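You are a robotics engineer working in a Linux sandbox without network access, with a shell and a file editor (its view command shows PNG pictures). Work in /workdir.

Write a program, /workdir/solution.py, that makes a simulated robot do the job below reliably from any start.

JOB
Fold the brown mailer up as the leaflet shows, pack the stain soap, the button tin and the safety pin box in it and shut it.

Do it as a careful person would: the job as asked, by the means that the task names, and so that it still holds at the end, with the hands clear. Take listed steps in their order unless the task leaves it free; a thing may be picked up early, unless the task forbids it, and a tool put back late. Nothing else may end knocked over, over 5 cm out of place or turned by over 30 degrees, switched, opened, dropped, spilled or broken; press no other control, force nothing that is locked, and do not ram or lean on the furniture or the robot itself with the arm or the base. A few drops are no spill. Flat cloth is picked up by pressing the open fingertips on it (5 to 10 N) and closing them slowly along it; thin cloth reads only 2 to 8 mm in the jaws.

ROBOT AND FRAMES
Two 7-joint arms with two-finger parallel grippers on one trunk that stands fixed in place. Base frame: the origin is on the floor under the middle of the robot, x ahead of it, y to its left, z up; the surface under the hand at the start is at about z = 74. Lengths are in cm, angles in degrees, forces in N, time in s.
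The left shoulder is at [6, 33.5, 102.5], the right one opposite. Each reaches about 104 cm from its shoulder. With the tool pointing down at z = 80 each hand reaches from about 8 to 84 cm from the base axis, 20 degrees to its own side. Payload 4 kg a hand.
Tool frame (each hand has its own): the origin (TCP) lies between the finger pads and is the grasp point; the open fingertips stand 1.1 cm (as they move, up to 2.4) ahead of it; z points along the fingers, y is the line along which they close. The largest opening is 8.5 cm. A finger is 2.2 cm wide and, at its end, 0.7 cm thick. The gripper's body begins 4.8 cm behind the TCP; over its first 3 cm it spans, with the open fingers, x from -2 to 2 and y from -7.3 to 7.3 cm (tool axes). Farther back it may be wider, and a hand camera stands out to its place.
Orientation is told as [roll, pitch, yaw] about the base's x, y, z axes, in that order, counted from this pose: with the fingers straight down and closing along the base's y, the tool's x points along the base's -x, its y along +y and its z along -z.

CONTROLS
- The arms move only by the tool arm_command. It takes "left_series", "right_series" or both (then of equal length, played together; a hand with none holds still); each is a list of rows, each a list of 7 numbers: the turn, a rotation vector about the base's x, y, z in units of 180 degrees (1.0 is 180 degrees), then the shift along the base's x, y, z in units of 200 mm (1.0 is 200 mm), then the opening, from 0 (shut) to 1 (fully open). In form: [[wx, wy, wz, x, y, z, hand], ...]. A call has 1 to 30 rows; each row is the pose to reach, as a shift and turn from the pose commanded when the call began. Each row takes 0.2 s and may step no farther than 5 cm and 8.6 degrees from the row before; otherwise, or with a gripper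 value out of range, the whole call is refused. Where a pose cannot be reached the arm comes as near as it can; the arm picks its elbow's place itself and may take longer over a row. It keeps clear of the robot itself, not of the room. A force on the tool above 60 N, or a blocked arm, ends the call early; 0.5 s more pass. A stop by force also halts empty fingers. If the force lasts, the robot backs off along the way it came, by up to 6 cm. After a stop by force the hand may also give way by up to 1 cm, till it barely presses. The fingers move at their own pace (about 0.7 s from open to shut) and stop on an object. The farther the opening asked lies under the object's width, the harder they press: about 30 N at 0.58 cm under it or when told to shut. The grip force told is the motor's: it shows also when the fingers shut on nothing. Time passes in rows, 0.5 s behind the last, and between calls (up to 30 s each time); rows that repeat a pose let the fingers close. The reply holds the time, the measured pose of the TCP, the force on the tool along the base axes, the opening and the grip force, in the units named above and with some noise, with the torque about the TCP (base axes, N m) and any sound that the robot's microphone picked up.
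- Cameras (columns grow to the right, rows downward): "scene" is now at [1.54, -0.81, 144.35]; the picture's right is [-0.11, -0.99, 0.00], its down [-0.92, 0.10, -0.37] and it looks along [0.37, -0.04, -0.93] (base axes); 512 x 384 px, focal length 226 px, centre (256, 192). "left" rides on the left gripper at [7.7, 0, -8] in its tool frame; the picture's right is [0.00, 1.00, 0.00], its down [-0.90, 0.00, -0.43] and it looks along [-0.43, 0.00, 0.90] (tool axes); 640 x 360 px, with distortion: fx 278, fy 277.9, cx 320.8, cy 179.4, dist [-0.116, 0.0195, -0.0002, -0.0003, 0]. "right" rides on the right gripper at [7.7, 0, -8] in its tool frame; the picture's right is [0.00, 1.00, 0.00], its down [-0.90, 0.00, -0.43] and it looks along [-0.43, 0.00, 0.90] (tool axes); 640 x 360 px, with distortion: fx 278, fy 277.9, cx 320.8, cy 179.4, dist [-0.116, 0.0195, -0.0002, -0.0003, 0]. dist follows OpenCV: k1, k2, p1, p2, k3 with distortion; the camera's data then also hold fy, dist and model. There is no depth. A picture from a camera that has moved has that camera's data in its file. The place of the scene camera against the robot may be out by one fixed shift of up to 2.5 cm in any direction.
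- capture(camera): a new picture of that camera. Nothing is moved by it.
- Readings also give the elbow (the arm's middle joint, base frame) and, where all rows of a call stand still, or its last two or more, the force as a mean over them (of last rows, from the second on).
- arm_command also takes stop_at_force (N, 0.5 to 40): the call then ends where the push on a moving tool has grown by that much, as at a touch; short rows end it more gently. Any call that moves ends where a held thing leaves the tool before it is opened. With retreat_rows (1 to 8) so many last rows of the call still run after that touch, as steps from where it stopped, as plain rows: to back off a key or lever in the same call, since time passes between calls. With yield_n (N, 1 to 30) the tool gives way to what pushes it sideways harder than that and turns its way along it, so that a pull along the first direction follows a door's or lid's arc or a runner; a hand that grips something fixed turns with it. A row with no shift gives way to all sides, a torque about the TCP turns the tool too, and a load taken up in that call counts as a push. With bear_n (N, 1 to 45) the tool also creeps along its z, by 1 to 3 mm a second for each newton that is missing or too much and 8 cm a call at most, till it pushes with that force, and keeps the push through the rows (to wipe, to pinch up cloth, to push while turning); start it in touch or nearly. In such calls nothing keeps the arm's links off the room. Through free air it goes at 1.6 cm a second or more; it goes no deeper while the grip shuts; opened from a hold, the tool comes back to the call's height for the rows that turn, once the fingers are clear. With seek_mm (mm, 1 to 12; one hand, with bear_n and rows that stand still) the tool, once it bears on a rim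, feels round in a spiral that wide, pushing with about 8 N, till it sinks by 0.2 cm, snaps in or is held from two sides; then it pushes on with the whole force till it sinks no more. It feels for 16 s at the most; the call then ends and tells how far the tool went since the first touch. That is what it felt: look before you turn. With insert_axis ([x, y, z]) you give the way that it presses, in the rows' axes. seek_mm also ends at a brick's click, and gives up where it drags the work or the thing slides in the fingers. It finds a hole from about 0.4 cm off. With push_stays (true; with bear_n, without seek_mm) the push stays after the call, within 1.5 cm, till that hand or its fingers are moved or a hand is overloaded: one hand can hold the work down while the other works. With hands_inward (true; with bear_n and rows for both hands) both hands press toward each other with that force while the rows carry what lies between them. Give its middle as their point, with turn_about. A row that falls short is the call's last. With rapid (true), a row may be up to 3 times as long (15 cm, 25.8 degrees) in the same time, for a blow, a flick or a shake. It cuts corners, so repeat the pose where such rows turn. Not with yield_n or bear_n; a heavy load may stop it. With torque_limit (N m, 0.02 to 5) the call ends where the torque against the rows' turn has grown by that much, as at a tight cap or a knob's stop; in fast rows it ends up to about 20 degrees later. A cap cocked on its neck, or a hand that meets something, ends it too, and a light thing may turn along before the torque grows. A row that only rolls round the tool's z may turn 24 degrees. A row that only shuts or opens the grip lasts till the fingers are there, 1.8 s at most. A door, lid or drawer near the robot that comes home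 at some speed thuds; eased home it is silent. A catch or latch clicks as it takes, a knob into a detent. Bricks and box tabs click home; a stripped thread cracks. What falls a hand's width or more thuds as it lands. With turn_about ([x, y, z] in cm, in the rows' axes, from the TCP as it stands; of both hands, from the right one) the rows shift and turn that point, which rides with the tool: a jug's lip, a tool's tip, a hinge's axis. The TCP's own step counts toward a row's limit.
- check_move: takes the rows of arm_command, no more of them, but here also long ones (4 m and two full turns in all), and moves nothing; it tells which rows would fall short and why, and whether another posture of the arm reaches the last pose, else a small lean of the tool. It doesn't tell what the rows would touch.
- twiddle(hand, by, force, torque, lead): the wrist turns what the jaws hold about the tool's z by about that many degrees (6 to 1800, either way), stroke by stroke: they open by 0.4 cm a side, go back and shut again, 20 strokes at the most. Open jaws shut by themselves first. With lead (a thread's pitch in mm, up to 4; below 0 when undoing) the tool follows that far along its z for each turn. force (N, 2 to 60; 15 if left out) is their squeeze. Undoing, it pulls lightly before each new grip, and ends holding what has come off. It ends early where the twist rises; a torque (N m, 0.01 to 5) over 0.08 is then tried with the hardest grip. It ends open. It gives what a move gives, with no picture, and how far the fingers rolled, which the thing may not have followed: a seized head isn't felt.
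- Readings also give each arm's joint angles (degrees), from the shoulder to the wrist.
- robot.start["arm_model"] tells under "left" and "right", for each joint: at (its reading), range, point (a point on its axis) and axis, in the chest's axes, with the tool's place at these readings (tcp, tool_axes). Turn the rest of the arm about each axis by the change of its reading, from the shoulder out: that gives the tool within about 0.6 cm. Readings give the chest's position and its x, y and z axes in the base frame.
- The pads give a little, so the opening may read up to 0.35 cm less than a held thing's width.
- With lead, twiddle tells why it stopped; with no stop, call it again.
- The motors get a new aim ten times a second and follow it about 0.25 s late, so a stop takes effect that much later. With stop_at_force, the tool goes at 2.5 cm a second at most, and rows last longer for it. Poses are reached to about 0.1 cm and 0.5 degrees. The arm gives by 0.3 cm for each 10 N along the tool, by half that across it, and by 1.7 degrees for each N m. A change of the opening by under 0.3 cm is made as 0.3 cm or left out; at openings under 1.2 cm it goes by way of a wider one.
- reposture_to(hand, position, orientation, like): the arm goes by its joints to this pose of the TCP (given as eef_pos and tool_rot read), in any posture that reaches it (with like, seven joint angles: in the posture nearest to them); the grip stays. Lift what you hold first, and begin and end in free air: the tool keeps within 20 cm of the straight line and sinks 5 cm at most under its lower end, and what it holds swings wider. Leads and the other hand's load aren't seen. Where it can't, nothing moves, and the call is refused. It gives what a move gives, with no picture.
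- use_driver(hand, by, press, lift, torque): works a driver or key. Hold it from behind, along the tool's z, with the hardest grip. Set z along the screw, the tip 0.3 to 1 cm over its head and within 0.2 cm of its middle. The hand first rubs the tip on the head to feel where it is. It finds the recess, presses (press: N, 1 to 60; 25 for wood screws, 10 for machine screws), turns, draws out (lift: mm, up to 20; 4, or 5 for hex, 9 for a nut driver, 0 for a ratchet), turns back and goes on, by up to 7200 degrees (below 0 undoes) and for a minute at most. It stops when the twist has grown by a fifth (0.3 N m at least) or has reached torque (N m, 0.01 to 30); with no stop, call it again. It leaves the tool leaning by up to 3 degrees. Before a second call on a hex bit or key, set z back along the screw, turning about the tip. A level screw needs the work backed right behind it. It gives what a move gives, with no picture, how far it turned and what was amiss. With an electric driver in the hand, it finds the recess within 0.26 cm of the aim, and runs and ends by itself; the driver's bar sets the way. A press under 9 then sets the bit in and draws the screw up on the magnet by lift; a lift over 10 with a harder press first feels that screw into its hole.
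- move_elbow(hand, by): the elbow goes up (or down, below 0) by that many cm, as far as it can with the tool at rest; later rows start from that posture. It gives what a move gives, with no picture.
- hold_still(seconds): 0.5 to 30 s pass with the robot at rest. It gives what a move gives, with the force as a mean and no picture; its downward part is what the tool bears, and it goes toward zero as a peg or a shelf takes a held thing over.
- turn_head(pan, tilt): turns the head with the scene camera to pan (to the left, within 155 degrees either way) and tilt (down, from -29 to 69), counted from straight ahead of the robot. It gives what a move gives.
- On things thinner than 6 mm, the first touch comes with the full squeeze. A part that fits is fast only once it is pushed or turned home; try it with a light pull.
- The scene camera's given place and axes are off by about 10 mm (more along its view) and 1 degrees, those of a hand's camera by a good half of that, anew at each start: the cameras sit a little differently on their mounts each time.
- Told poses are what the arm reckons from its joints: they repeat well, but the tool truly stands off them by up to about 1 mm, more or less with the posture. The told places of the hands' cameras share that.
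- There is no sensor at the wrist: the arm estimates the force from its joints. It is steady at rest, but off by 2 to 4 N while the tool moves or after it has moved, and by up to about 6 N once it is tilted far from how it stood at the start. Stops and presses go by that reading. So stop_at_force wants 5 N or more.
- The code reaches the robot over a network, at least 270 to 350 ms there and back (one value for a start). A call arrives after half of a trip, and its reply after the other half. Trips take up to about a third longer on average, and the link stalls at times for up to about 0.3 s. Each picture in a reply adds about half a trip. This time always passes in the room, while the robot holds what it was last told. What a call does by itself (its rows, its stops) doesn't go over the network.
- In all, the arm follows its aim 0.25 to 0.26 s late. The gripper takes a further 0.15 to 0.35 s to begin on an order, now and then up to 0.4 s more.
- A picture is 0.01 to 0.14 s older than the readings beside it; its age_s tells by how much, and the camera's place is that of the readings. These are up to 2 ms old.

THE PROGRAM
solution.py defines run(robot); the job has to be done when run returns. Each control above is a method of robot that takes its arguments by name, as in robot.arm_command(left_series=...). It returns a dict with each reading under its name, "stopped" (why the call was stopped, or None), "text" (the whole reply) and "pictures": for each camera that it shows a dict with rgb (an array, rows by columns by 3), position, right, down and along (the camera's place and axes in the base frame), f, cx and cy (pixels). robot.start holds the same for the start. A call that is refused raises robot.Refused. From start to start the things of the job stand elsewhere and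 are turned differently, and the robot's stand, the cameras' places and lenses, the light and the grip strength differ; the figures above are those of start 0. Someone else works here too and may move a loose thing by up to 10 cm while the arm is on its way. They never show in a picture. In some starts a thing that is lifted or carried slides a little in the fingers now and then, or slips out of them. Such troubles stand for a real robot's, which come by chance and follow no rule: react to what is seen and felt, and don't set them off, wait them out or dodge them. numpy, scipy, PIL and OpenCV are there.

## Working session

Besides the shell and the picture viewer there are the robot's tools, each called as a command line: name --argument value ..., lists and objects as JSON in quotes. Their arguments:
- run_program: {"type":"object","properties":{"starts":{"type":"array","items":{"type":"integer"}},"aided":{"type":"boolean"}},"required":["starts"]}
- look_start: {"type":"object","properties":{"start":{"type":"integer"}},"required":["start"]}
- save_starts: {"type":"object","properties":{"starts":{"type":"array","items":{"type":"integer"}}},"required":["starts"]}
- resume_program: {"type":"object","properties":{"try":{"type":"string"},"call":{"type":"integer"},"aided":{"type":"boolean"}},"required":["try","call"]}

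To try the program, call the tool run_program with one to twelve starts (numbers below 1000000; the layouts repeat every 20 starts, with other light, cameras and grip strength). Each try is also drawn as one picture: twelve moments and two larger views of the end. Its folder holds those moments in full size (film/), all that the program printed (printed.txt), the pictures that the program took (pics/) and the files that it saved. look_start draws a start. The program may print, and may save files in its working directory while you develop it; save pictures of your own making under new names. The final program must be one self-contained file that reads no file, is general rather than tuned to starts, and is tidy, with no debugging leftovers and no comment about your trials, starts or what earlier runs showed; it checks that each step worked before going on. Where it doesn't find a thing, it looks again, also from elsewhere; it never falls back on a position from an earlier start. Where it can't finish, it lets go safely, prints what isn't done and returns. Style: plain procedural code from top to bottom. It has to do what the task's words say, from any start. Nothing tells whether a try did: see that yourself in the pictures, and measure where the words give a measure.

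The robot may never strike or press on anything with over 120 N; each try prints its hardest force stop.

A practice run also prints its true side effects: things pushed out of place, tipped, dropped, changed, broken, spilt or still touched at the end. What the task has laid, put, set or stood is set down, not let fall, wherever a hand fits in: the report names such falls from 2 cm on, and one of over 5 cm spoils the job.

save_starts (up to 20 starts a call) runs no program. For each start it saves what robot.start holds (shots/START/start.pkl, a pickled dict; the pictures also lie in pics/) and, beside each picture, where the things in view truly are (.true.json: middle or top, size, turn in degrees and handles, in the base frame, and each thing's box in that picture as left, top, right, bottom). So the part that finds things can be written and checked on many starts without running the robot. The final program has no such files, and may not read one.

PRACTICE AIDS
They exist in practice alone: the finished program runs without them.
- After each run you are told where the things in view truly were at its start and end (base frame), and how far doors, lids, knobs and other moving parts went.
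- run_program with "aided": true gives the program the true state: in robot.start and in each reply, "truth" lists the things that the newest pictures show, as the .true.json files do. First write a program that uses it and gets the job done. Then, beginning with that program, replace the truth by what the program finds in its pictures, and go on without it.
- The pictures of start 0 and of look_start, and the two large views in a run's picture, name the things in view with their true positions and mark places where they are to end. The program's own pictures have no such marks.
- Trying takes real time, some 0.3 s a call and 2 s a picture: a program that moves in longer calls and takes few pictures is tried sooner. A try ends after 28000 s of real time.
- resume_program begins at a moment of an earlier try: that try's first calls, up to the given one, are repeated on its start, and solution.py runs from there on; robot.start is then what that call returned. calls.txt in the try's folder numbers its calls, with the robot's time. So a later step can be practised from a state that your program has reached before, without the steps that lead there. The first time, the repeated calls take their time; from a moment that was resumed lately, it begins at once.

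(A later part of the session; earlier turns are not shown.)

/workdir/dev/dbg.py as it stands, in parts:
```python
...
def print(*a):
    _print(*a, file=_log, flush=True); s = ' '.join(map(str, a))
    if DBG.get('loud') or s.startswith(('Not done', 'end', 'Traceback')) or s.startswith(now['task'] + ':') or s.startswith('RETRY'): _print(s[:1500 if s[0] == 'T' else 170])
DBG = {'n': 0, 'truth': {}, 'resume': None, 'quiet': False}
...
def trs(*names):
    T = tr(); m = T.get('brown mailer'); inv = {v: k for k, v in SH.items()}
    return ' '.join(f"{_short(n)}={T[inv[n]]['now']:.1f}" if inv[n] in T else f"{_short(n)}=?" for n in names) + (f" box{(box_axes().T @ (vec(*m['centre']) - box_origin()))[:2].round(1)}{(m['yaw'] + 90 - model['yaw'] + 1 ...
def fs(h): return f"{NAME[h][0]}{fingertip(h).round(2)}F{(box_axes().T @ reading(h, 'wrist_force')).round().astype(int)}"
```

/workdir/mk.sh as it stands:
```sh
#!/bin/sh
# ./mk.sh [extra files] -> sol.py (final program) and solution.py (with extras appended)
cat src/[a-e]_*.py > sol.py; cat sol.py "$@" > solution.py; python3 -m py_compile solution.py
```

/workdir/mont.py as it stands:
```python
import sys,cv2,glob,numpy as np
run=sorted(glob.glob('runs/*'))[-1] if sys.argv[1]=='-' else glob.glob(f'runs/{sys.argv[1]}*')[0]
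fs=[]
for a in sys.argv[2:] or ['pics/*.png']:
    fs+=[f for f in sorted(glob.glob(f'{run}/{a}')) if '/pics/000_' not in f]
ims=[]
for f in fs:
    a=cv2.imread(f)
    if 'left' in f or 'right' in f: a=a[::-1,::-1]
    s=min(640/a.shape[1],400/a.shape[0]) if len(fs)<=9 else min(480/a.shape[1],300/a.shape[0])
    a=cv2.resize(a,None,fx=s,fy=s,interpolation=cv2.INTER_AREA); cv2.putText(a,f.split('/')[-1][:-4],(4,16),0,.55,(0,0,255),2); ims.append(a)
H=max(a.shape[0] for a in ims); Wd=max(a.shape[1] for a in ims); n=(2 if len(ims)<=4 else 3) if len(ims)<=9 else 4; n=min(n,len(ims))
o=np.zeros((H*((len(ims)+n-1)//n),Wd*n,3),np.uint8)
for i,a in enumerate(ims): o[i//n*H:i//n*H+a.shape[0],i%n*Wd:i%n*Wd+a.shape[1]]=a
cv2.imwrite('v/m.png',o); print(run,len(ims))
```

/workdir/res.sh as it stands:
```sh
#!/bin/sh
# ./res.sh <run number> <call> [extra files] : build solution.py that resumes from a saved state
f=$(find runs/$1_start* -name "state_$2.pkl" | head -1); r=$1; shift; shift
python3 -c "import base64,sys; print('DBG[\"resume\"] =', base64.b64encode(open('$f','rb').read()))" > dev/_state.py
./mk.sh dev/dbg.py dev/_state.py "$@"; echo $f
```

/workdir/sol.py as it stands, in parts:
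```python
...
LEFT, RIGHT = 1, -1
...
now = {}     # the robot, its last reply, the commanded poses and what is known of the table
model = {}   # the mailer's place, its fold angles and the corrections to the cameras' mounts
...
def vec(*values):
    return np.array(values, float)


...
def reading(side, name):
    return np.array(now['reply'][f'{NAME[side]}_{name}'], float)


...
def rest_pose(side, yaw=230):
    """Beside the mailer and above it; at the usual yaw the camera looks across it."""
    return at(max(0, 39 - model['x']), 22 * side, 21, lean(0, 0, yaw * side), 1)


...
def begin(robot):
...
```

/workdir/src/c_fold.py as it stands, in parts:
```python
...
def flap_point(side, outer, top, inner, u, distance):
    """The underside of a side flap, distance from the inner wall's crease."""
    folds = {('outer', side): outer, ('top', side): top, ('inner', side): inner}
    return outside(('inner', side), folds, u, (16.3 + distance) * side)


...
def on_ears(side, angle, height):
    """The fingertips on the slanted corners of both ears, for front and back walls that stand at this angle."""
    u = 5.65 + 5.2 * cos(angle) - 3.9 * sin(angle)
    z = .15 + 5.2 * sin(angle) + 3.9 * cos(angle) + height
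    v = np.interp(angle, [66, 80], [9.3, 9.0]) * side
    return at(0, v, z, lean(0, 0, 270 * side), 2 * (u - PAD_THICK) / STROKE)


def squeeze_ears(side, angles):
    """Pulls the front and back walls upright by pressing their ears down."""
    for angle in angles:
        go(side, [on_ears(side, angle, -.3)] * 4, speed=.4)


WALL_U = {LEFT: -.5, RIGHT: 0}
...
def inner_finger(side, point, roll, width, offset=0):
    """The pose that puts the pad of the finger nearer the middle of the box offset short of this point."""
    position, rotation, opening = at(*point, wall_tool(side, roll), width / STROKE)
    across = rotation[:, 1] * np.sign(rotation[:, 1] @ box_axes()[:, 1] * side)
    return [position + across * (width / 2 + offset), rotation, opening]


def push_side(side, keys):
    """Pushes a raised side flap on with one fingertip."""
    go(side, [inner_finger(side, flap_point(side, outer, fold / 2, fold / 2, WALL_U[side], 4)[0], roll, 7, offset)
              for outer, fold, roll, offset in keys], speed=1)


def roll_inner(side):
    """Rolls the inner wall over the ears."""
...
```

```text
truly, parts that move: brown mailer lid turns from 90 (shut) to 0 (open) degrees: -0 at the start, -37.2 to 91.2 on the way, 91.1 at the end; brown mailer back wall turns from 90 (shut) to 0 (open) degrees: -0 at the start, -0 to 135.6 on the way, 91.2 at the end; brown mailer left lid wing turns from 90 (shut) to 0 (open) degrees: 0 at the start, 0 to 152.7 on the way, 90.5 at the end; brown mailer left back ear turns from 90 (shut) to 0 (open) degrees: 0 at the start, -2.2 to 149 on the way, 89.5 at the end; brown mailer tuck flap turns from 90 (shut) to 0 (open) degrees: -0 at the start, -0 to 141.5 on the way, 88.5 at the end; brown mailer right lid wing turns from 90 (shut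) to 0 (open) degrees: 0 at the start, -31 to 144.4 on the way, 89.1 at the end; brown mailer right back ear turns from 90 (shut) to 0 (open) degrees: 0 at the start, -2.2 to 143.3 on the way, 89.5 at the end; brown mailer left outer wall turns from 90 (shut) to 0 (open) degrees: -0 at the start, -0.1 to 90.4 on the way, 89.6 at the end
packing the button tin: the mailer is not to be seen
packing the safety pin box: stopped in row 7 (right hand): the held thing left the tool; the commanded pose is now the measured one
end @497 t=1385

start 54: the program ran to its end; ended at 1280 s after 461 calls; force stops 0; side effects: none; picture: runs/083_start54/film.png
truly, at the start (base frame, cm): brown mailer middle [36.8, 29.0, 74.1], turned -88.0 degrees; stain soap middle [54.5, -9.3, 75.7], turned 109.0 degrees; brown mailer inside top [37.2, 29.0, 74.3], turned -88.0 degrees; button tin middle [63.1, -6.9, 75.7], turned 105.0 degrees; safety pin box middle [46.3, -11.5, 75.7], turned 100.0 degrees; brown mailer lid middle [54.3, 29.7, 74.1], turned to -0.0 degrees (shut 90.0, open 0.0); brown mailer back wall middle [45.6, 29.3, 74.1], turned to -0.0 degrees (shut 90.0, open 0.0); brown mailer left lid wing middle [53.9, 40.2, 74.1], turned to 0.0 degrees (shut 90.0, open 0.0); brown mailer tuck flap middle [62.5, 30.0, 74.1], turned to -0.0 degrees (shut 90.0, open 0.0); brown mailer left back ear middle [45.1, 40.8, 74.1], turned to 0.0 degrees (shut 90.0, open 0.0); brown mailer right lid wing middle [54.7, 19.1, 74.1], turned to 0.0 degrees (shut 90.0, open 0.0); brown mailer right back ear middle [45.9, 17.8, 74.1], turned to 0.0 degrees (shut 90.0, open 0.0); brown mailer left outer wall middle [36.4, 41.5, 74.1], turned to -0.0 degrees (shut 90.0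, open 0.0); brown mailer left wall top middle [36.2, 45.0, 74.1], turned to 0.0 degrees (shut 90.0, open 0.0); brown mailer right outer wall middle [37.3, 16.5, 74.1], turned to -0.0 degrees (shut 90.0, open 0.0); brown mailer left inner wall middle [36.1, 48.4, 74.1], turned to 0.0 degrees (shut 90.0, open 0.0)
truly, at the end (base frame, cm): brown mailer left wall top middle [42.8, 19.9, 80.5], turned to 89.5 degrees (shut 90.0, open 0.0); brown mailer right wall top middle [42.8, 1.8, 80.5], turned to 82.7 degrees (shut 90.0, open 0.0); brown mailer left outer wall middle [42.8, 20.2, 77.3], turned to 89.6 degrees (shut 90.0, open 0.0); brown mailer left lid wing middle [42.8, 19.0, 77.9], turned to 90.2 degrees (shut 90.0, open 0.0); brown mailer right outer wall middle [42.8, 1.5, 77.3], turned to 89.6 degrees (shut 90.0, open 0.0); brown mailer right lid wing middle [42.9, 2.6, 77.9], turned to 89.1 degrees (shut 90.0, open 0.0); brown mailer left inner wall middle [42.8, 19.5, 77.4], turned to 89.8 degrees (shut 90.0, open 0.0); brown mailer right inner wall middle [42.8, 2.2, 77.4], turned to 96.6 degrees (shut 90.0, open 0.0); goods board middle [54.5, -9.3, 74.4], turned 105.0 degrees; brown mailer lid middle [42.8, 10.8, 80.3], turned to 90.8 degrees (shut 90.0, open 0.0); brown mailer back wall middle [48.4, 10.9, 77.3], turned to 91.2 degrees (shut 90.0, open 0.0); brown mailer front wall middle [37.1, 10.8, 77.3], turned to 89.2 degrees (shut 90.0, open 0.0); mailer leaflet middle [67.5, 64.0, 88.3], turned -90.0 degrees
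truly, parts that move: brown mailer lid turns from 90 (shut) to 0 (open) degrees: -0 at the start, -39.8 to 90.9 on the way, 90.8 at the end; brown mailer back wall turns from 90 (shut) to 0 (open) degrees: -0 at the start, -0 to 138.1 on the way, 91.2 at the end; brown mailer left lid wing turns from 90 (shut) to 0 (open) degrees: 0 at the start, 0 to 151.9 on the way, 90.2 at the end; brown mailer tuck flap turns from 90 (shut) to 0 (open) degrees: -0 at the start, -0 to 142.1 on the way, 88.8 at the end; brown mailer left back ear turns from 90 (shut) to 0 (open) degrees: 0 at the start, -6.5 to 147.2 on the way, 89.5 at the end; brown mailer right lid wing turns from 90 (shut) to 0 (open) degrees: 0 at the start, -30.8 to 147.6 on the way, 89.1 at the end; brown mailer right back ear turns from 90 (shut) to 0 (open) degrees: 0 at the start, -6.5 to 143.4 on the way, 89.5 at the end; brown mailer left outer wall turns from 90 (shut) to 0 (open) degrees: -0 at the start, -0.1 to 90.4 on the way, 89.6 at the end
end @461 t=1278
```

```bash
cd /workdir && mkdir -p src_083 && cp src/* src_083/; sed -n '/^raising the left/,$p' runs/083_start44/log.txt | tail -62 | cut -c1-190; python3 mont.py 083_start44 'film/*' >/dev/null 2>&1; ls runs/083_start44/film
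```

```text
    219 l[-0.04 23.5   3.95]F[-1  0  0] r[0.1  0.45 0.39]F[-4 -8 28] 
    220 l[ 0.07 18.72  1.1 ]F[0 1 2] r[0.09 0.46 0.39]F[-4 -8 28] 
    221 l[-0.01 21.98 19.02]F[ 0 -2  0] r[0.11 0.5  0.39]F[-4 -8 27] 
    222 l[-0.06 21.99 19.76]F[ 0 -2  0] r[0.11 0.52 0.39]F[-4 -7 28] 
    223 r[0.04 0.23 7.74]F[0 0 1] 
    224 r[-0.03  0.36 16.77]F[1 0 1] 
    225 r[ -0.   -22.    20.29]F[-1 -1 -3] 
  [227] 39.2 17.3 -0.2 err 0.01 0.06 -0.2 sh0.92 lo=38 lt=36 | lo38 lt35 li4
rolling the right wall @227 t=699
    228 l[-0.02 22.   20.99]F[0 0 0] r[ -0.04 -21.98  20.97]F[ 0 -1  0] 
    231 l[-0.04  9.31  7.91]F[ 0 -1  2] 
    232 l[0.04 9.32 6.37]F[-1 -1  6] 
    233 l[0.05 9.22 6.5 ]F[-1 -1  6] 
    234 l[0.03 9.08 6.14]F[-1  0  6] 
    235 l[0.04 9.04 5.94]F[-1 -1  8] r[ -0.03 -22.35   6.39]F[ 2 -1  1] 
    236 l[0.04 9.04 5.94]F[-1 -1  8] r[ -0.02 -14.23   6.56]F[ 3 -3  3] 
    237 l[0.11 9.04 5.75]F[-2  0  7] 
    238 l[0.1  8.99 5.36]F[-1 -1  5] 
    239 l[0.09 9.02 4.96]F[-1 -1  8] 
    240 l[0.13 8.97 5.34]F[-1  0  8] 
    241 l[0.12 8.95 5.34]F[-1 -1  7] r[  0.05 -10.91   5.96]F[ 4 -2  3] 
    242 l[0.1  8.96 5.28]F[-1 -1  6] r[-0.02 -8.44  5.54]F[ 2 -2  4] 
    243 r[ 0.02 -7.2   4.61]F[ 3 -1  8] 
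    244 l[0.07 8.98 5.31]F[-1 -2  6] r[-0.   -7.24  3.5 ]F[1 2 2] 
    245 l[0.07 8.99 5.3 ]F[-1 -1  6] r[-0.02 -7.47  3.08]F[1 3 1] 
    246 r[-0.03 -7.98  2.89]F[0 4 5] 
    247 l[0.04 9.   5.29]F[-1 -1  3] r[-0.03 -8.    2.75]F[-2  3  5] 
    248 r[ 0.01 -7.82  1.33]F[1 1 4] 
    249 r[ 0.03 -8.3   1.31]F[1 2 3] 
    250 r[-0.   -8.65  1.29]F[ 1 -2 -1] 
    251 r[-0.03 -8.99  1.4 ]F[ 1 -1 -2] 
    252 r[-0.01 -9.04  1.44]F[ 0  0 -3] 
    253 r[-0.04 -8.22  1.28]F[ 0  0 -1] 
    254 l[0.   9.05 6.21]F[-1 -1 -1] 
    255 l[ 0.06  8.99 18.24]F[-1 -2  0] 
    256 l[ 0.02 21.95 19.81]F[ 1 -1  1] 
    257 r[-1.52 -8.91  8.18]F[ 0 -1 -1] 
    258 r[-1.78 -8.03  7.  ]F[-5  4 18] 
    259 r[ -3.   -13.97  20.03]F[ 1  1 -3] 
    260 r[ -0.03 -21.98  19.7 ]F[0 0 0] 
    263 l[-8.   18.94 26.94]F[-1 -1  0] r[ -7.99 -19.01  27.04]F[ 0  0 -1] 
    266 l[-0.02 21.97 20.97]F[-1 -2  0] r[  0.01 -21.98  20.99]F[-1  0  0] 
    267 l[-4.07 20.03 27.03]F[-1 -2  0] r[ -3.96 -19.96  27.08]F[ 0  1 -1] 
    270 l[-0.02 21.98 21.01]F[-1 -1  1] r[  0.   -21.93  21.02]F[ 0  1 -2] 
  [270] 39.2 17.3 -0.2 err -4.69 7.86 73.8 sh0.20 F=80(88) B=76(88) lfe=78(87) ro=50(89) rt=37(88) ri=72(92) | F88 B88 rfe90 rbe90 ro89 rt88 ri92
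rolling the right wall: the mailer is not to be seen
    271 l[-0.05 22.01 21.02]F[-2  0  1] 
    272 l[-0.05 22.01 21.02]F[-2  0  1] 
    273 r[  0.   -21.92  21.04]F[-1  1 -2] 
    274 r[  0.   -21.92  21.04]F[ 0  1 -2] 
    275 l[-0.05 22.   21.02]F[-2  0  1] r[ -0.02 -22.02  20.98]F[ 0  0 -1] 
    278 l[-8.01 19.05 27.  ]F[-1 -2  0] r[ -8.07 -19.05  26.93]F[ 1 -1 -1] 
    281 l[ 0.04 22.03 20.99]F[-1  0  1] r[  0.03 -22.03  20.99]F[ 0 -1  1] 
    282 l[-3.98 19.99 27.03]F[-1 -2  0] r[ -4.02 -20.06  27.01]F[ 1 -2  0] 
    285 l[-0.03 21.97 21.01]F[0 0 1] r[ -0.03 -22.07  20.97]F[-1  0  1] 
  [285] 39.2 17.3 -0.2 err -4.69 7.86 73.8 sh0.13 B=76(88) lfe=78(87) ro=50(89) rt=37(88) ri=72(92) |
    286 l[-0.03 21.97 21.02]F[0 0 1] 
    287 l[-0.03 21.97 21.02]F[0 0 1] 
    288 r[ -0.03 -22.05  20.94]F[-1  0  1] 
    289 r[ -0.02 -22.05  20.94]F[-1  0  1] 
Not done, from rolling the right wall on: the mailer is not to be seen
end @289 t=837
00_0s.png
01_32s.png
02_78s.png
03_102s.png
04_133s.png
05_169s.png
06_257s.png
07_343s.png
08_427s.png
09_532s.png
10_732s.png
11_838s.png
```

```bash
cd /workdir && sed -n '/^lifting/,/^creasing/p' runs/083_start51/log.txt | cut -c1-150 | grep -v 'l\[.* 2[01]\.[0-9]* *\]F' | head -120
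```

```text
lifting the lid @21 t=54
    23 l[ 0.14 12.83  2.81]F[1 2 2] r[  0.21 -12.75   2.78]F[-1  2  0] 
    24 l[ 0.   12.46  0.53]F[-1  2 23] r[  0.07 -12.43   0.55]F[-5 -1 13] 
    25 l[ 0.44 12.93  0.52]F[ 4  6 17] r[  0.75 -12.12   0.56]F[4 4 9] 
    26 l[-0.04 12.53  1.54]F[0 1 2] r[  0.06 -12.48   1.53]F[0 0 1] 
    27 l[-0.05 12.52 16.32]F[0 0 2] r[ -0.01 -12.47  16.31]F[-1  1  1] 
    28 l[ 5.67 22.08 19.74]F[0 0 2] r[  5.72 -21.95  19.73]F[-1 -1  0] 
  [30] 36.8 14.0 6.9 err -0.11 -0.02 -0.1 sh0.98  |
    33 l[ 0.13 12.83  2.74]F[1 2 3] r[  0.18 -12.77   2.77]F[-1  0  0] 
    34 l[ 0.04 12.54  0.52]F[-3 -1 22] r[  0.02 -12.48   0.52]F[-3 -2 16] 
    35 l[-0.41 12.33  0.52]F[-7 -3 23] r[  0.82 -12.46   0.56]F[ 6 -2 14] 
    36 l[ 0.01 12.54  1.54]F[-1  1  1] r[  0.01 -12.44   1.5 ]F[-1  1  2] 
    37 l[-0.04 12.52 16.32]F[0 1 1] r[ -0.02 -12.57  16.24]F[-1  1  1] 
    38 l[ 4.29 22.03 19.72]F[-1  0  3] r[  4.25 -21.95  19.78]F[-1  0  0] 
  [40] 35.3 14.7 0.7 err -0.06 0.00 -0.3 sh0.98  |
    44 l[24.05  3.99 25.22]F[-1  2  1] 
    45 r[ 6.05 -3.3   2.5 ]F[-1 -1  1] 
    46 r[ 5.98 -3.15  0.69]F[-2 -4 16] 
    47 r[ 5.95 -3.15  0.65]F[-3 -5 20] 
    48 l[30.52 -4.06  1.09]F[0 1 2] r[ 5.73 -3.23  0.53]F[-4 -7 20] 
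    49 l[30.54 -4.02  0.  ]F[-2  2  5] r[ 5.71 -3.23  0.52]F[-4 -6 20] 
    50 l[30.53 -4.02  0.  ]F[-1  2  4] r[ 5.71 -3.22  0.52]F[-4 -6 20] 
    51 l[29.76 -3.88  0.1 ]F[7 0 1] r[ 5.69 -3.16  0.54]F[-4 -6 20] 
    52 l[30.7  -4.02  0.53]F[0 0 2] 
    53 l[30.83 -3.98 -0.01]F[0 2 5] 
    54 l[27.44 -4.    7.55]F[0 0 1] 
    55 l[27.28 -3.97  7.91]F[-1  0  3] 
    56 l[30.6  -4.02  0.  ]F[2 0 4] 
    57 l[30.49 -3.99  9.9 ]F[-1  1  1] r[ 5.75 -3.18 10.52]F[-1  0  0] 
    58 r[-1.3  -1.09  2.75]F[0 0 1] 
    59 r[-1.2  -1.01  0.94]F[ 1 -1  0] 
    60 r[-1.19 -0.96  0.82]F[ 0 -2  8] 
    61 r[-1.21 -0.91  0.8 ]F[-4 -5 17] 
    62 r[-1.23 -0.88  0.78]F[-4 -5 24] 
    63 l[24.72  2.    6.09]F[1 0 1] r[-1.23 -0.87  0.77]F[-3 -5 24] 
    64 l[17.08  2.01 14.84]F[0 0 3] r[-1.22 -0.87  0.77]F[-3 -5 23] 
    65 l[18.16  2.   13.26]F[0 1 3] r[-1.22 -0.86  0.77]F[-3 -5 24] 
    66 l[18.12  2.01 13.17]F[0 0 3] r[-1.22 -0.86  0.77]F[-3 -5 24] 
lifting the lid: the tuck is not in the fingers
    67 l[20.36  2.   18.76]F[-1  0  3] r[-1.22 -0.86  0.77]F[-3 -5 24] 
    68 l[20.36  1.95 19.96]F[1 2 2] r[-1.22 -0.86  0.77]F[-3 -5 23] 
    69 r[-3.68 -2.43  5.19]F[ 1  0 -1] 
    70 r[-3.71 -2.55 19.93]F[ 0 -1 -2] 
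    71 l[ 6.48 18.72 19.76]F[1 1 3] r[  2.46 -18.86  19.11]F[-1  0 -1] 
  [74] 35.0 14.8 1.0 err -0.02 0.01 -0.0 sh0.98  |
    78 l[23.99  4.01 25.24]F[0 1 2] 
    79 r[ 6.12 -3.31  2.52]F[-1  1  1] 
    80 r[ 5.94 -3.14  0.67]F[-2 -4 15] 
    81 r[ 5.91 -3.11  0.6 ]F[-3 -6 19] 
    82 l[30.61 -4.04  1.07]F[-1  2  2] r[ 5.8  -3.17  0.57]F[-4 -5 19] 
    83 l[30.53 -4.03  0.  ]F[0 3 7] r[ 5.78 -3.18  0.55]F[-4 -5 19] 
    84 l[30.53 -4.03  0.  ]F[1 2 5] r[ 5.77 -3.18  0.55]F[-5 -5 19] 
    85 l[29.76 -3.92  0.13]F[10  0  2] r[ 5.76 -3.15  0.55]F[-5 -5 19] 
    86 l[29.74 -3.86  0.15]F[0 0 3] 
    87 l[30.77 -4.03 -0.02]F[-1  1  4] 
    88 l[27.49 -4.02  7.61]F[1 0 1] 
    89 l[27.34 -4.03  7.93]F[-1  2  3] 
    90 l[30.6  -4.03  0.  ]F[-2  0  5] 
    91 l[30.57 -3.96 10.06]F[ 0 -1  3] r[ 5.8  -3.13 10.54]F[-1  1  1] 
    92 r[-1.29 -1.03  2.82]F[0 1 0] 
    93 r[-1.15 -1.06  0.96]F[ 0 -1  0] 
    94 r[-1.18 -0.93  0.8 ]F[ 1 -3  7] 
    95 r[-1.18 -0.87  0.78]F[ 0 -3 16] 
    96 r[-1.2  -0.83  0.75]F[-1 -6 23] 
    97 l[24.77  1.95  6.11]F[ 0 -1  2] r[-1.2  -0.83  0.75]F[-1 -6 23] 
    98 l[17.17  1.98 14.92]F[ 1 -1  2] r[-1.2  -0.82  0.74]F[-1 -6 23] 
    99 l[18.25  1.97 13.42]F[0 0 2] r[-1.19 -0.81  0.74]F[-1 -6 24] 
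    100 l[18.2   1.98 13.26]F[-1  1  2] r[-1.19 -0.81  0.74]F[-1 -6 23] 
lifting the lid: the tuck is not in the fingers
    101 l[20.47  2.   18.78]F[0 0 3] r[-1.19 -0.81  0.74]F[-1 -6 23] 
    103 r[-3.65 -2.49  5.18]F[ 1  0 -1] 
    104 r[-3.67 -2.51 19.96]F[-1  0  0] 
    105 l[ 6.75 18.68 19.73]F[-2  0  2] r[  2.8  -18.94  19.15]F[ 0 -1  0] 
  [108] 34.7 14.9 1.2 err -0.00 0.00 0.2 sh0.97  |
    112 l[23.97  3.96 25.22]F[-1  3  2] 
    113 r[ 6.03 -3.31  2.45]F[-1  0  0] 
    114 r[ 5.93 -3.1   0.69]F[-3 -4 14] 
    115 r[ 5.78 -3.16  0.56]F[-6 -6 19] 
    116 l[30.5  -4.05  0.99]F[0 0 4] r[ 5.75 -3.16  0.52]F[-6 -7 20] 
    117 l[30.53 -4.03 -0.02]F[-1  1  6] r[ 5.74 -3.16  0.51]F[-6 -7 19] 
    118 l[30.53 -4.03 -0.02]F[1 1 4] r[ 5.73 -3.16  0.51]F[-6 -7 19] 
    119 l[29.73 -3.84  0.01]F[ 0 -1  1] 
    120 l[29.43 -3.99  0.  ]F[2 1 4] 
    121 l[29.2  -4.08  0.01]F[4 0 2] r[ 5.62 -3.09  0.71]F[-1  0  6] 
    122 l[28.99 -3.99  0.01]F[5 0 2] r[ 5.56 -3.09  0.7 ]F[-2  0  7] 
    123 l[30.04 -4.09  0.  ]F[-1  1  4] r[ 5.56 -3.09  0.7 ]F[-2  0  8] 
    124 l[26.97 -3.95  7.62]F[6 1 1] r[ 5.6  -3.01  0.75]F[-3  0  8] 
    125 l[26.82 -4.    7.92]F[6 0 2] r[ 5.59 -3.01  0.75]F[-3  0  8] 
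    126 l[29.78 -4.08 -0.02]F[1 1 4] r[ 5.61 -3.02  0.71]F[-2  1  7] 
    127 l[29.84 -4.04  9.88]F[0 0 2] r[ 5.76 -3.11 10.54]F[-1 -1  0] 
    128 r[-1.33 -1.01  2.82]F[0 1 1] 
    129 r[-1.23 -1.    1.  ]F[-1  0  1] 
    130 r[-1.21 -0.95  0.82]F[-1 -3  8] 
    131 r[-1.22 -0.91  0.78]F[-3 -6 17] 
    132 r[-1.22 -0.86  0.76]F[-4 -8 23] 
    133 l[24.75  1.93  6.06]F[0 0 2] r[-1.22 -0.85  0.76]F[-3 -7 23] 
    134 l[17.14  1.99 14.8 ]F[-1 -1  3] r[-1.22 -0.84  0.76]F[-3 -6 23] 
    135 l[18.16  1.93 13.21]F[1 1 3] r[-1.22 -0.83  0.76]F[-3 -6 22] 
    136 l[18.16  1.96 13.12]F[0 0 3] r[-1.22 -0.83  0.76]F[-3 -6 23] 
lifting the lid: the tuck is not in the fingers
    137 l[20.44  1.99 18.75]F[0 3 2] r[-1.21 -0.83  0.76]F[-3 -6 22] 
    138 l[20.37  1.98 19.97]F[-2  1  3] r[-1.2  -0.82  0.76]F[-3 -6 22] 
    139 r[-3.68 -2.42  5.13]F[0 2 0] 
    140 r[-3.69 -2.43 20.08]F[1 0 0] 
    141 l[ 7.03 18.71 19.69]F[ 2 -1  3] r[  3.   -18.89  19.22]F[-2  0  0] 
  [144] 33.6 15.0 1.1 err -0.02 -0.03 0.1 sh0.98  | L6
    146 l[ 0.19 12.75  2.82]F[0 0 2] r[  0.18 -12.89   1.81]F[-2  0  8] 
    147 l[ 0.01 12.5   0.53]F[-1  1 22] r[  0.02 -12.57   0.5 ]F[-8 -9 46] 
    148 l[-0.44 12.78  0.51]F[-8  8 20] r[ -0.76 -11.93   0.52]F[-17   2  43] 
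    149 l[ 0.03 12.53  1.64]F[0 0 3] r[ -0.11 -12.36   0.59]F[-4  2  7] 
    150 l[ 0.05 12.5  16.3 ]F[ 0 -1  2] r[  0.02 -12.63  14.99]F[-1 -1  0] 
    151 l[ 3.2  22.01 19.76]F[-1  0  3] r[  3.28 -22.19  18.53]F[-1  1  1] 
  [153] 35.4 14.3 0.1 err -0.04 -0.06 0.1 sh0.98  |
    157 l[24.    3.95 25.3 ]F[-1  1  1] 
    158 r[-1.47 -1.31  2.69]F[ 1 -1  0] 
    159 r[-0.95 -0.97  0.8 ]F[-2 -4 14] 
    160 r[-0.97 -0.95  0.77]F[-3 -6 23] 
    161 l[24.81  1.94  4.88]F[ 1 -1  3] r[-0.97 -0.94  0.77]F[-3 -6 24] 
    162 l[17.1   2.   14.89]F[ 1 -2  2] r[-0.98 -0.9   0.79]F[-3 -5 24] 
    163 l[18.19  2.01 13.3 ]F[-1  2  2] r[-0.98 -0.89  0.79]F[-3 -5 24] 
```

```bash
cd /workdir && for s in 22 33 35 36 57 50 40 44 49 51 52 54; do echo "$s: $(sed -n '/^raising the right/,/^rolling the right/p' runs/083_start$s/log.txt | grep '^  \[' | sed 's/.*sh0/sh0/' | tr '\n' ';' | cut -c1-170)"; done; sed -n '/^raising the right/,/^raising the left/p' runs/083_start44/log.txt | cut -c1-120;  sed -n '/^raising the right/,/^raising the left/p' runs/083_start40/log.txt | cut -c1-120
```

```text
22: sh0.95 ro=38 rt=38 | lfe86 ro38 rt35 ri3;sh0.94 lo=39 lt=37 | lo38 lt35 li4;
33: sh0.92 ro=38 rt=36 | ro39 rt34 ri2;sh0.91 lo=39 lt=37 | F71 B70 L-12 lbe81 lo38 lt35 li4;
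35: sh0.90 ro=39 rt=37 | lfe82 rfe88 ro39 rt40 ri-2;sh0.89 lo=39 lt=38 | L-7 lo37 lt36 li5;
36: sh0.89 ro=39 rt=37(32) | L-13 ro40 rt32 ri6;sh0.88 lo=38 lt=36 | lfe83 lo40 lt34 li2;
57: sh0.94 ro=38 rt=37 | ro38 rt35 ri4;sh0.93 lo=38 lt=37 | lo38 lt35 li3;
50: sh0.94 ro=37 rt=37 | ro37 rt35 ri4;sh0.94 lo=38 lt=37 | lo38 lt35 li4 rfe85;
40: sh0.94 ro=38 rt=37 | ro38 rt35 ri4;sh0.93 lo=38 lt=37 | lbe81 lo37 lt36 li4 rfe88;
44: sh0.93 ro=39 rt=37 | L-14 lbe88 ro38 rt35 ri4;sh0.92 lo=38 lt=36 | lo38 lt35 li4;
49: sh0.95 ro=38 rt=37 | ro39 rt34 ri4;sh0.94 lo=38 lt=37 | lo37 lt35 li4;
51: sh0.92 ro=38 rt=37 | L-12 lfe81 lbe81 ro39 rt34 ri3;sh0.92 lo=38 lt=38 | lo38 lt35 li5 rfe83 rbe82;
52: sh0.92 rfe=85(96) ro=38 rt=36 | lbe81 ro40 rt33 ri2;sh0.88 lbe=88(79) lo=38 lt=38(84) | L-14 lfe81 lo38 lt84 li5;
54: sh0.93 ro=37 rt=37 | ro39 rt33 ri2;sh0.93 lo=38 lt=37 | lo38 lt35 li4 rfe87;
raising the right wall @180 t=562
    181 l[ 0.04 22.02 20.98]F[ 0 -2  1] r[  0.04 -22.    20.95]F[ 1 -1 -2] 
    182 l[ 0.   -0.24  2.16]F[-1  0  3] 
    183 l[ 0.09 -0.34  0.42]F[-1 -1 16] 
    184 l[ 0.09 -0.34  0.34]F[-3  0 28] 
    185 l[ 0.1  -0.35  0.31]F[-4  1 33] 
    186 l[ 0.11 -0.35  0.31]F[-4  1 32] r[  0.02 -24.38   2.24]F[ 1 -2 -1] 
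    187 l[ 0.1  -0.35  0.31]F[-3  1 32] r[ -0.02 -24.37   0.01]F[ 0 -1  7] 
    188 l[ 0.1  -0.35  0.31]F[-3  1 32] r[ -0.   -24.37   0.01]F[ 0 -1  3] 
    189 l[ 0.11 -0.35  0.31]F[-3  1 32] r[  0.05 -23.54   0.01]F[ 1 -7  3] 
    190 l[ 0.11 -0.35  0.3 ]F[-3  1 32] r[  0.02 -24.52   0.01]F[ 1 -1  1] 
    191 l[ 0.11 -0.34  0.3 ]F[-3  1 32] r[  0.03 -21.68   5.57]F[ 1 -3 -1] 
    192 l[ 0.11 -0.34  0.3 ]F[-3  1 32] r[  0.05 -21.53   5.75]F[ 0 -2 -1] 
    193 l[ 0.11 -0.34  0.3 ]F[-3  1 32] r[ -0.   -24.37   0.03]F[-2 -1  4] 
    194 l[ 0.12 -0.34  0.3 ]F[-3  1 33] r[ -0.02 -23.45   3.94]F[ 0 -1 -1] 
    195 l[ 0.11 -0.34  0.3 ]F[-3  1 33] r[ -0.   -18.71   1.14]F[ 1 -6  7] 
    196 l[ 0.12 -0.35  0.3 ]F[-3  1 32] r[  0.08 -22.03  18.99]F[ 2 -1 -2] 
    197 l[ 0.12 -0.35  0.3 ]F[-3  1 32] r[  0.08 -21.97  19.69]F[-1 -1  0] 
    198 l[ 0.08 -0.29  6.17]F[0 0 1] 
    199 l[-0.01 -0.33 17.15]F[ 1 -2  1] 
    200 l[-0.01 22.   20.36]F[-1 -1  0] 
  [202] 39.1 17.1 -0.1 err -0.09 0.04 -0.1 sh0.93 ro=39 rt=37 | L-14 lbe88 ro38 rt35 ri4
raising the left wall @202 t=626
raising the right wall @180 t=555
    181 l[-0.01 22.04 20.98]F[-1  1 -1] r[ -0.01 -22.    21.01]F[0 0 0] 
    182 l[-0.03 -0.18  2.18]F[-1  0  1] 
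    183 l[ 0.05 -0.35  0.43]F[-3  1 16] 
    184 l[ 0.05 -0.35  0.32]F[-4  1 26] 
    185 l[ 0.04 -0.36  0.28]F[-4  2 29] 
    186 l[ 0.04 -0.36  0.28]F[-4  2 29] r[  0.07 -24.35   2.31]F[ 0 -2 -1] 
    187 l[ 0.03 -0.36  0.28]F[-4  2 29] r[  0.11 -24.33   0.05]F[-2 -1  6] 
    188 l[ 0.03 -0.36  0.28]F[-5  2 29] r[  0.11 -24.33   0.06]F[-1  0  2] 
    189 l[ 0.04 -0.36  0.28]F[-4  2 29] r[  0.02 -23.53   0.05]F[ 0 -7  4] 
    190 l[ 0.04 -0.36  0.28]F[-4  2 29] r[  0.1  -24.53   0.04]F[0 0 2] 
    191 l[ 0.04 -0.35  0.28]F[-4  2 29] r[ -0.1  -21.71   5.62]F[ 0 -4  1] 
    192 l[ 0.04 -0.35  0.28]F[-4  2 29] r[ -0.1  -21.54   5.77]F[-1 -4  0] 
    193 l[ 0.05 -0.35  0.28]F[-4  2 29] r[ -0.05 -24.34   0.05]F[ 0 -1  2] 
    194 l[ 0.05 -0.34  0.26]F[-5  2 30] r[ -0.03 -23.53   3.96]F[0 0 1] 
    195 l[ 0.03 -0.35  0.22]F[-4  2 29] r[ -0.02 -18.73   1.17]F[-1 -5  4] 
    196 l[ 0.03 -0.35  0.23]F[-4  1 29] r[ -0.02 -22.05  18.99]F[ 0  1 -1] 
    197 l[ 0.04 -0.35  0.22]F[-4  1 29] r[ -0.01 -22.05  19.66]F[-1  0 -2] 
    198 l[-0.02 -0.3   6.18]F[-1  0  0] 
    199 l[ 0.01 -0.37 17.16]F[1 2 2] 
    200 l[-0.05 22.02 20.32]F[ 0  2 -1] 
  [202] 39.8 15.7 -0.3 err -0.02 0.04 -0.3 sh0.94 ro=38 rt=37 | ro38 rt35 ri4
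raising the left wall @202 t=619
```

```bash
cd /workdir && for s in 22 33 35 36 57 50 40 44 49 52 54; do echo "== $s $(grep -c heard runs/083_start$s/log.txt)"; sed -n '/^lifting/,/^creasing/p' runs/083_start$s/log.txt | grep -A9 -m1 'l\[30\.[0-9]* *-[34]\.[0-9]* *[01]\.' | sed 's/ r\[.*//; s/^ *//' | sed -n '4,9p' | tr '\n' ' ' | sed 's/  */ /g' | cut -c1-230; echo; done; grep -h heard runs/083_start*/log.txt | sed 's/\[[0-9]*\]//' | sort | uniq -c
```

```text
== 22 2
53 l[29.73 -3.94 0.02]F[ 9 -1 1] 54 l[30.72 -3.99 0.02]F[-1 0 2] 55 l[27.88 -3.89 7.82]F[ 7 -1 1] 56 l[27.71 -3.89 8.1 ]F[7 0 1] 57 l[30.53 -4.02 0.01]F[1 0 1] 58 l[30.57 -3.96 5.57]F[1 1 0] 

== 33 2
42 l[29.69 -3.92 0.08]F[ 7 -2 -1] 43 l[30.63 -4.03 -0.01]F[-1 -1 0] 44 l[27.85 -3.92 7.84]F[7 0 0] 45 l[27.72 -3.91 8.12]F[7 1 0] 46 l[29.69 -4. 2.54]F[-2 -1 -1] 47 l[30.52 -4.06 -0.01]F[0 0 2] 

== 35 2
45 l[29.72 -3.99 0.14]F[ 6 -1 -1] 46 l[30.67 -3.98 0. ]F[ 2 1 -1] 47 l[27.82 -3.99 7.77]F[5 0 0] 48 l[27.63 -3.97 8.07]F[ 6 -2 0] 49 l[30.43 -4.02 0. ]F[ 0 0 -1] 50 l[30.46 -4.03 6.59]F[ 0 1 -2] 

== 36 2
53 l[29.75 -3.94 0.2 ]F[8 1 1] 54 l[30.77 -4.01 0. ]F[0 2 0] 55 l[27.9 -3.95 7.89]F[7 1 3] 56 l[27.76 -3.92 8.12]F[8 1 4] 57 l[30.14 -4. 2.19]F[-2 -1 1] 58 l[30.5 -4.04 0. ]F[0 1 4] 

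== 57 2
40 l[29.8 -3.93 0.23]F[6 1 1] 41 l[30.78 -4. 0.02]F[-1 1 1] 42 l[27.89 -3.94 7.83]F[ 5 -1 2] 43 l[27.79 -3.96 8.03]F[ 4 -1 1] 44 l[30.52 -4. 0.01]F[-1 -1 1] 45 l[30.55 -3.97 7.53]F[-2 1 1] 

== 50 2
42 l[29.8 -3.92 0.11]F[ 8 -1 0] 43 l[30.76 -4.1 -0.01]F[-1 -2 2] 44 l[27.92 -3.94 7.81]F[6 0 1] 45 l[27.74 -3.94 8.14]F[ 6 -1 0] 46 l[30.56 -4.02 -0.01]F[1 0 1] 47 l[30.57 -3.97 7.62]F[0 0 1] 

== 40 2
54 l[29.68 -3.94 0.17]F[ 6 0 -1] 55 l[30.71 -4. 0. ]F[1 1 2] 56 l[27.79 -3.93 7.79]F[6 1 2] 57 l[27.64 -3.94 8.05]F[7 2 2] 58 l[30.43 -4.01 0. ]F[2 1 2] 59 l[30.47 -4. 5.57]F[ 0 1 -1] 

== 44 0
52 l[29.72 -3.95 0.05]F[ 6 -2 0] 53 l[30.68 -4.02 -0.05]F[-2 0 1] 54 l[27.86 -3.94 7.72]F[ 5 -3 1] 55 l[27.67 -3.94 8.05]F[ 5 -2 2] 56 l[30.47 -4.01 -0.05]F[-2 -2 0] 57 l[30.54 -3.99 6.7 ]F[-1 -2 1] 

== 49 2
42 l[29.79 -3.94 0.21]F[ 6 -1 0] 43 l[30.73 -4.06 -0.01]F[-1 0 1] 44 l[27.86 -3.93 7.83]F[ 7 -1 2] 45 l[27.68 -3.93 8.13]F[ 6 -1 2] 46 l[30.57 -4.02 0.01]F[-1 0 1] 47 l[30.57 -4.04 5.76]F[-1 0 1] 

== 52 2
41 l[29.62 -3.96 0.04]F[7 1 0] 42 l[30.59 -3.98 0.03]F[1 0 0] 43 l[27.81 -3.79 7.73]F[8 2 2] 44 l[27.62 -3.81 8.04]F[8 1 1] 45 l[28.83 -3.75 4.88]F[-1 3 0] 46 l[30.52 -4.06 0.03]F[0 2 1] 

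== 54 2
42 l[29.71 -3.9 0.11]F[ 6 -1 1] 43 l[30.7 -3.99 -0.01]F[-1 0 0] 44 l[27.88 -3.93 7.85]F[5 0 1] 45 l[27.72 -3.92 8.19]F[5 0 1] 46 l[30.19 -4.03 2.02]F[-1 0 0] 47 l[30.54 -3.98 0. ]F[-1 0 1] 

     21     None heard: click, click
      1     stopped in row 4 (left hand): the held thing left the tool; the commanded pose is now the measured one heard: click, click
```

```bash
cd /workdir; cat > dev/e35.py <<'EOF'
def tr():
    T = {}
    for c in ('scene', 'left', 'right'):
        T.update({t['name'].replace('brown mailer ', ''): t for t in now['robot'].capture(camera=c).get('truth') or []})
    return T
def run(robot):
    DBG['loud'] = 1
    begin(robot); now['task'] = 'x'
    side = RIGHT
    now[RIGHT] = inner_finger(side, flap_point(side, 52, 37.5, 37.5, 0, 4)[0], 38, 7, .65)
    now[LEFT] = on_ears(LEFT, 89.5, -.3)
    def st(tag): print(tag, fs(LEFT), fs(side), reading(side, 'gripper_width'), trs('front', 'back', ('outer', side), ('top', side), ('inner', side), ('front ear', side), ('back ear', side)))
    st('begin')
    global go
    _go = go
    def go(*a, **k):
        _go(*a, **k); st('  ')
    roll_inner(side)
EOF
cp -r src /tmp/src_keep; ./res.sh 083 227 dev/e35.py; ls runs/083_start*/state_227.pkl
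```

```text
runs/083_start22/state_227.pkl
runs/083_start22/state_227.pkl
runs/083_start40/state_227.pkl
runs/083_start44/state_227.pkl
runs/083_start54/state_227.pkl
```

```bash
cd /workdir && ./res.sh 083_start44 227 dev/e35.py 2>&1 | tail -1; sed -i 's|runs/$1_start\*|runs/$1*|' res.sh; ./res.sh 083_start44 227 dev/e35.py
```

```text
runs/083_start44/state_227.pkl
```

resume_program --try "083_start44" --call 240 --aided true

```text
start 44: the program ran to its end; ended at 760 s after 27 calls; force stops 0; side effects: kit box right side is still touched; kit box right inner is still touched; kit box left front ear is still touched; kit box left back ear is still touched; picture: runs/084_start44/film.png
truly, at the start (base frame, cm): brown mailer middle [40.2, 17.8, 74.1], turned -91.0 degrees; stain soap middle [49.2, -19.0, 75.7], turned -93.0 degrees; brown mailer inside top [40.6, 17.8, 74.3], turned -91.0 degrees; button tin middle [40.3, -17.9, 75.7], turned -97.0 degrees; safety pin box middle [57.6, -19.9, 75.7], turned -102.0 degrees; goods board middle [49.2, -19.0, 74.4], turned -97.0 degrees; brown mailer left back ear middle [49.2, 29.1, 74.1], turned to 0.0 degrees (shut 90.0, open 0.0); brown mailer back wall middle [49.0, 17.6, 74.1], turned to -0.0 degrees (shut 90.0, open 0.0); brown mailer left outer wall middle [40.5, 30.3, 74.1], turned to -0.0 degrees (shut 90.0, open 0.0); brown mailer left lid wing middle [57.9, 27.9, 74.1], turned to 0.0 degrees (shut 90.0, open 0.0); brown mailer left wall top middle [40.6, 33.8, 74.1], turned to 0.0 degrees (shut 90.0, open 0.0); brown mailer lid middle [57.6, 17.4, 74.1], turned to -0.0 degrees (shut 90.0, open 0.0); brown mailer left inner wall middle [40.7, 37.2, 74.1], turned to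 0.0 degrees (shut 90.0, open 0.0); brown mailer left front ear middle [31.8, 29.5, 74.1], turned to -0.0 degrees (shut 90.0, open 0.0); brown mailer front wall middle [31.4, 18.0, 74.1], turned to 0.0 degrees (shut 90.0, open 0.0); brown mailer right back ear middle [48.6, 6.1, 74.1], turned to 0.0 degrees (shut 90.0, open 0.0)
truly, at the end (base frame, cm): brown mailer middle [39.2, 17.4, 74.1], turned -90.0 degrees; brown mailer inside top [39.6, 17.4, 74.3], turned -90.0 degrees; brown mailer right inner wall middle [39.2, 9.8, 78.1], turned to 108.1 degrees (shut 90.0, open 0.0); brown mailer right wall top middle [39.2, 8.2, 80.7], turned to 46.6 degrees (shut 90.0, open 0.0); brown mailer right outer wall middle [39.2, 8.0, 77.3], turned to 89.2 degrees (shut 90.0, open 0.0); brown mailer right front ear middle [35.3, 8.4, 77.6], turned to 89.3 degrees (shut 90.0, open 0.0); brown mailer left back ear middle [43.2, 26.5, 77.6], turned to 87.7 degrees (shut 90.0, open 0.0); brown mailer left front ear middle [35.4, 26.5, 77.6], turned to 87.9 degrees (shut 90.0, open 0.0); brown mailer left outer wall middle [39.3, 29.3, 76.1], turned to 37.4 degrees (shut 90.0, open 0.0); brown mailer left wall top middle [39.3, 31.8, 78.3], turned to 36.0 degrees (shut 90.0, open 0.0); brown mailer left inner wall middle [39.3, 32.7, 81.6], turned to 1.3 degrees (shut 90.0, open 0.0); brown mailer left lid wing middle [48.8, 27.9, 85.2], turned to 0.0 degrees (shut 90.0, open 0.0); brown mailer back wall middle [45.6, 17.4, 77.2], turned to 77.3 degrees (shut 90.0, open 0.0); brown mailer front wall middle [32.9, 17.4, 77.2], turned to 77.4 degrees (shut 90.0, open 0.0); brown mailer right lid wing middle [48.6, 6.8, 85.3], turned to 1.1 degrees (shut 90.0, open 0.0); brown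 mailer lid middle [48.7, 17.3, 85.2], turned to -14.0 degrees (shut 90.0, open 0.0)
truly, parts that move: brown mailer left back ear turns from 90 (shut) to 0 (open) degrees: 0 at the start, -3.3 to 147.2 on the way, 87.7 at the end; brown mailer back wall turns from 90 (shut) to 0 (open) degrees: -0 at the start, -0 to 136.3 on the way, 77.3 at the end; brown mailer left outer wall turns from 90 (shut) to 0 (open) degrees: -0 at the start, -0.1 to 38.3 on the way, 37.4 at the end; brown mailer left lid wing turns from 90 (shut) to 0 (open) degrees: 0 at the start, 0 to 0.1 on the way, 0 at the end; brown mailer left wall top turns from 90 (shut) to 0 (open) degrees: 0 at the start, 0 to 39.7 on the way, 36 at the end; brown mailer lid turns from 90 (shut) to 0 (open) degrees: -0 at the start, -37.3 to 45.2 on the way, -14 at the end; brown mailer left inner wall turns from 90 (shut) to 0 (open) degrees: 0 at the start, 0 to 14.6 on the way, 1.3 at the end; brown mailer left front ear turns from 90 (shut) to 0 (open) degrees: -0 at the start, -3.4 to 146.8 on the way, 87.9 at the end
begin l[0.13 9.   5.35]F[-1  0  8] r[  0.01 -14.23   6.57]F[ 3 -3  3] 6.99 F=? B=? ro=61.1 rt=46.9 ri=2.6 rfe=86.8 rbe=86.1 box[-0.   0.2]0
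   l[0.12 8.99 5.31]F[-1 -1  7] r[ -0.   -10.93   6.07]F[ 2 -1  4] 7.05 F=? B=? ro=79.3 rt=67.4 ri=5.7 rfe=86.8 rbe=86.1 box[-0.   0.2]0
   l[0.06 8.96 5.25]F[-1 -1  6] r[ 0.01 -8.25  5.24]F[2 0 5] 5.48 F=? B=? ro=92.0 rt=70.0 ri=13.3 rfe=104.9 rbe=105.4 box[-0.   0.2]0
   l[0.04 8.96 5.23]F[-1 -1  5] r[-0.   -7.23  4.49]F[ 2 -1  4] 5.24 F=77.0 B=76.7 ro=93.9 rt=58.3 ri=48.2 rfe=108.3 rbe=107.9 box[-0.   0.2]0
   l[0.07 8.96 5.26]F[-1 -1  6] r[-0.05 -7.26  3.43]F[ 1 -1  2] 4.64 F=76.6 B=76.1 ro=89.6 rt=57.1 ri=71.2 rfe=93.3 rbe=94.2 box[-0.   0.2]0
   l[0.06 8.96 5.26]F[-1 -1  6] r[ 0.03 -7.47  3.06]F[2 0 4] 3.97 F=76.7 B=76.3 ro=88.1 rt=55.5 ri=83.2 rfe=89.0 rbe=? box[-0.   0.2]0
   l[0.04 8.95 5.23]F[-1 -1  6] r[-0.   -7.99  2.7 ]F[0 2 7] 2.75 F=77.3 B=77.2 ro=89.2 rt=46.6 ri=107.9 rfe=89.3 rbe=? box[-0.   0.1]0
```

```bash
cd /workdir && cat > dev/e35.py <<'EOF'
def tr():
    T = {}
    for c in ('scene', 'left', 'right'):
        T.update({t['name'].replace('brown mailer ', ''): t for t in now['robot'].capture(camera=c).get('truth') or []})
    return T
def run(robot):
    DBG['loud'] = 1
    begin(robot); now['task'] = 'x'
    side = RIGHT
    now[RIGHT] = rest_pose(RIGHT, 0); now[LEFT] = rest_pose(LEFT, 270)
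    def st(tag): print(tag, fs(LEFT), reading(LEFT, 'gripper_width'), trs('front', 'back', ('outer', side), ('front ear', side), ('back ear', side), ('front ear', LEFT), ('back ear', LEFT)))
    print(model['front'], model['back'], model['front ear', LEFT], model['back ear', LEFT])
    go(LEFT, [on_ears(LEFT, 66, 10), on_ears(LEFT, 66, 1), on_ears(LEFT, 66, 1)]); st('above')
    for a in (66, 72, 78):
        squeeze_ears(LEFT, (a,)); st(a)
    go(side, [inner_finger(side, vec(WALL_U[side], v * side, z), 45, 7, .65) for v, z in ((21, 17), (19, 9))])
    push_side(side, [(45, 55, 45, .65), (52, 75, 38, .65)]); st('pushed')
    for a in (84, 90, 95, 89.5):
        squeeze_ears(LEFT, (a,)); st(a)
EOF
./res.sh 083_start44 227 dev/e35.py
```

```text
runs/083_start44/state_227.pkl
```

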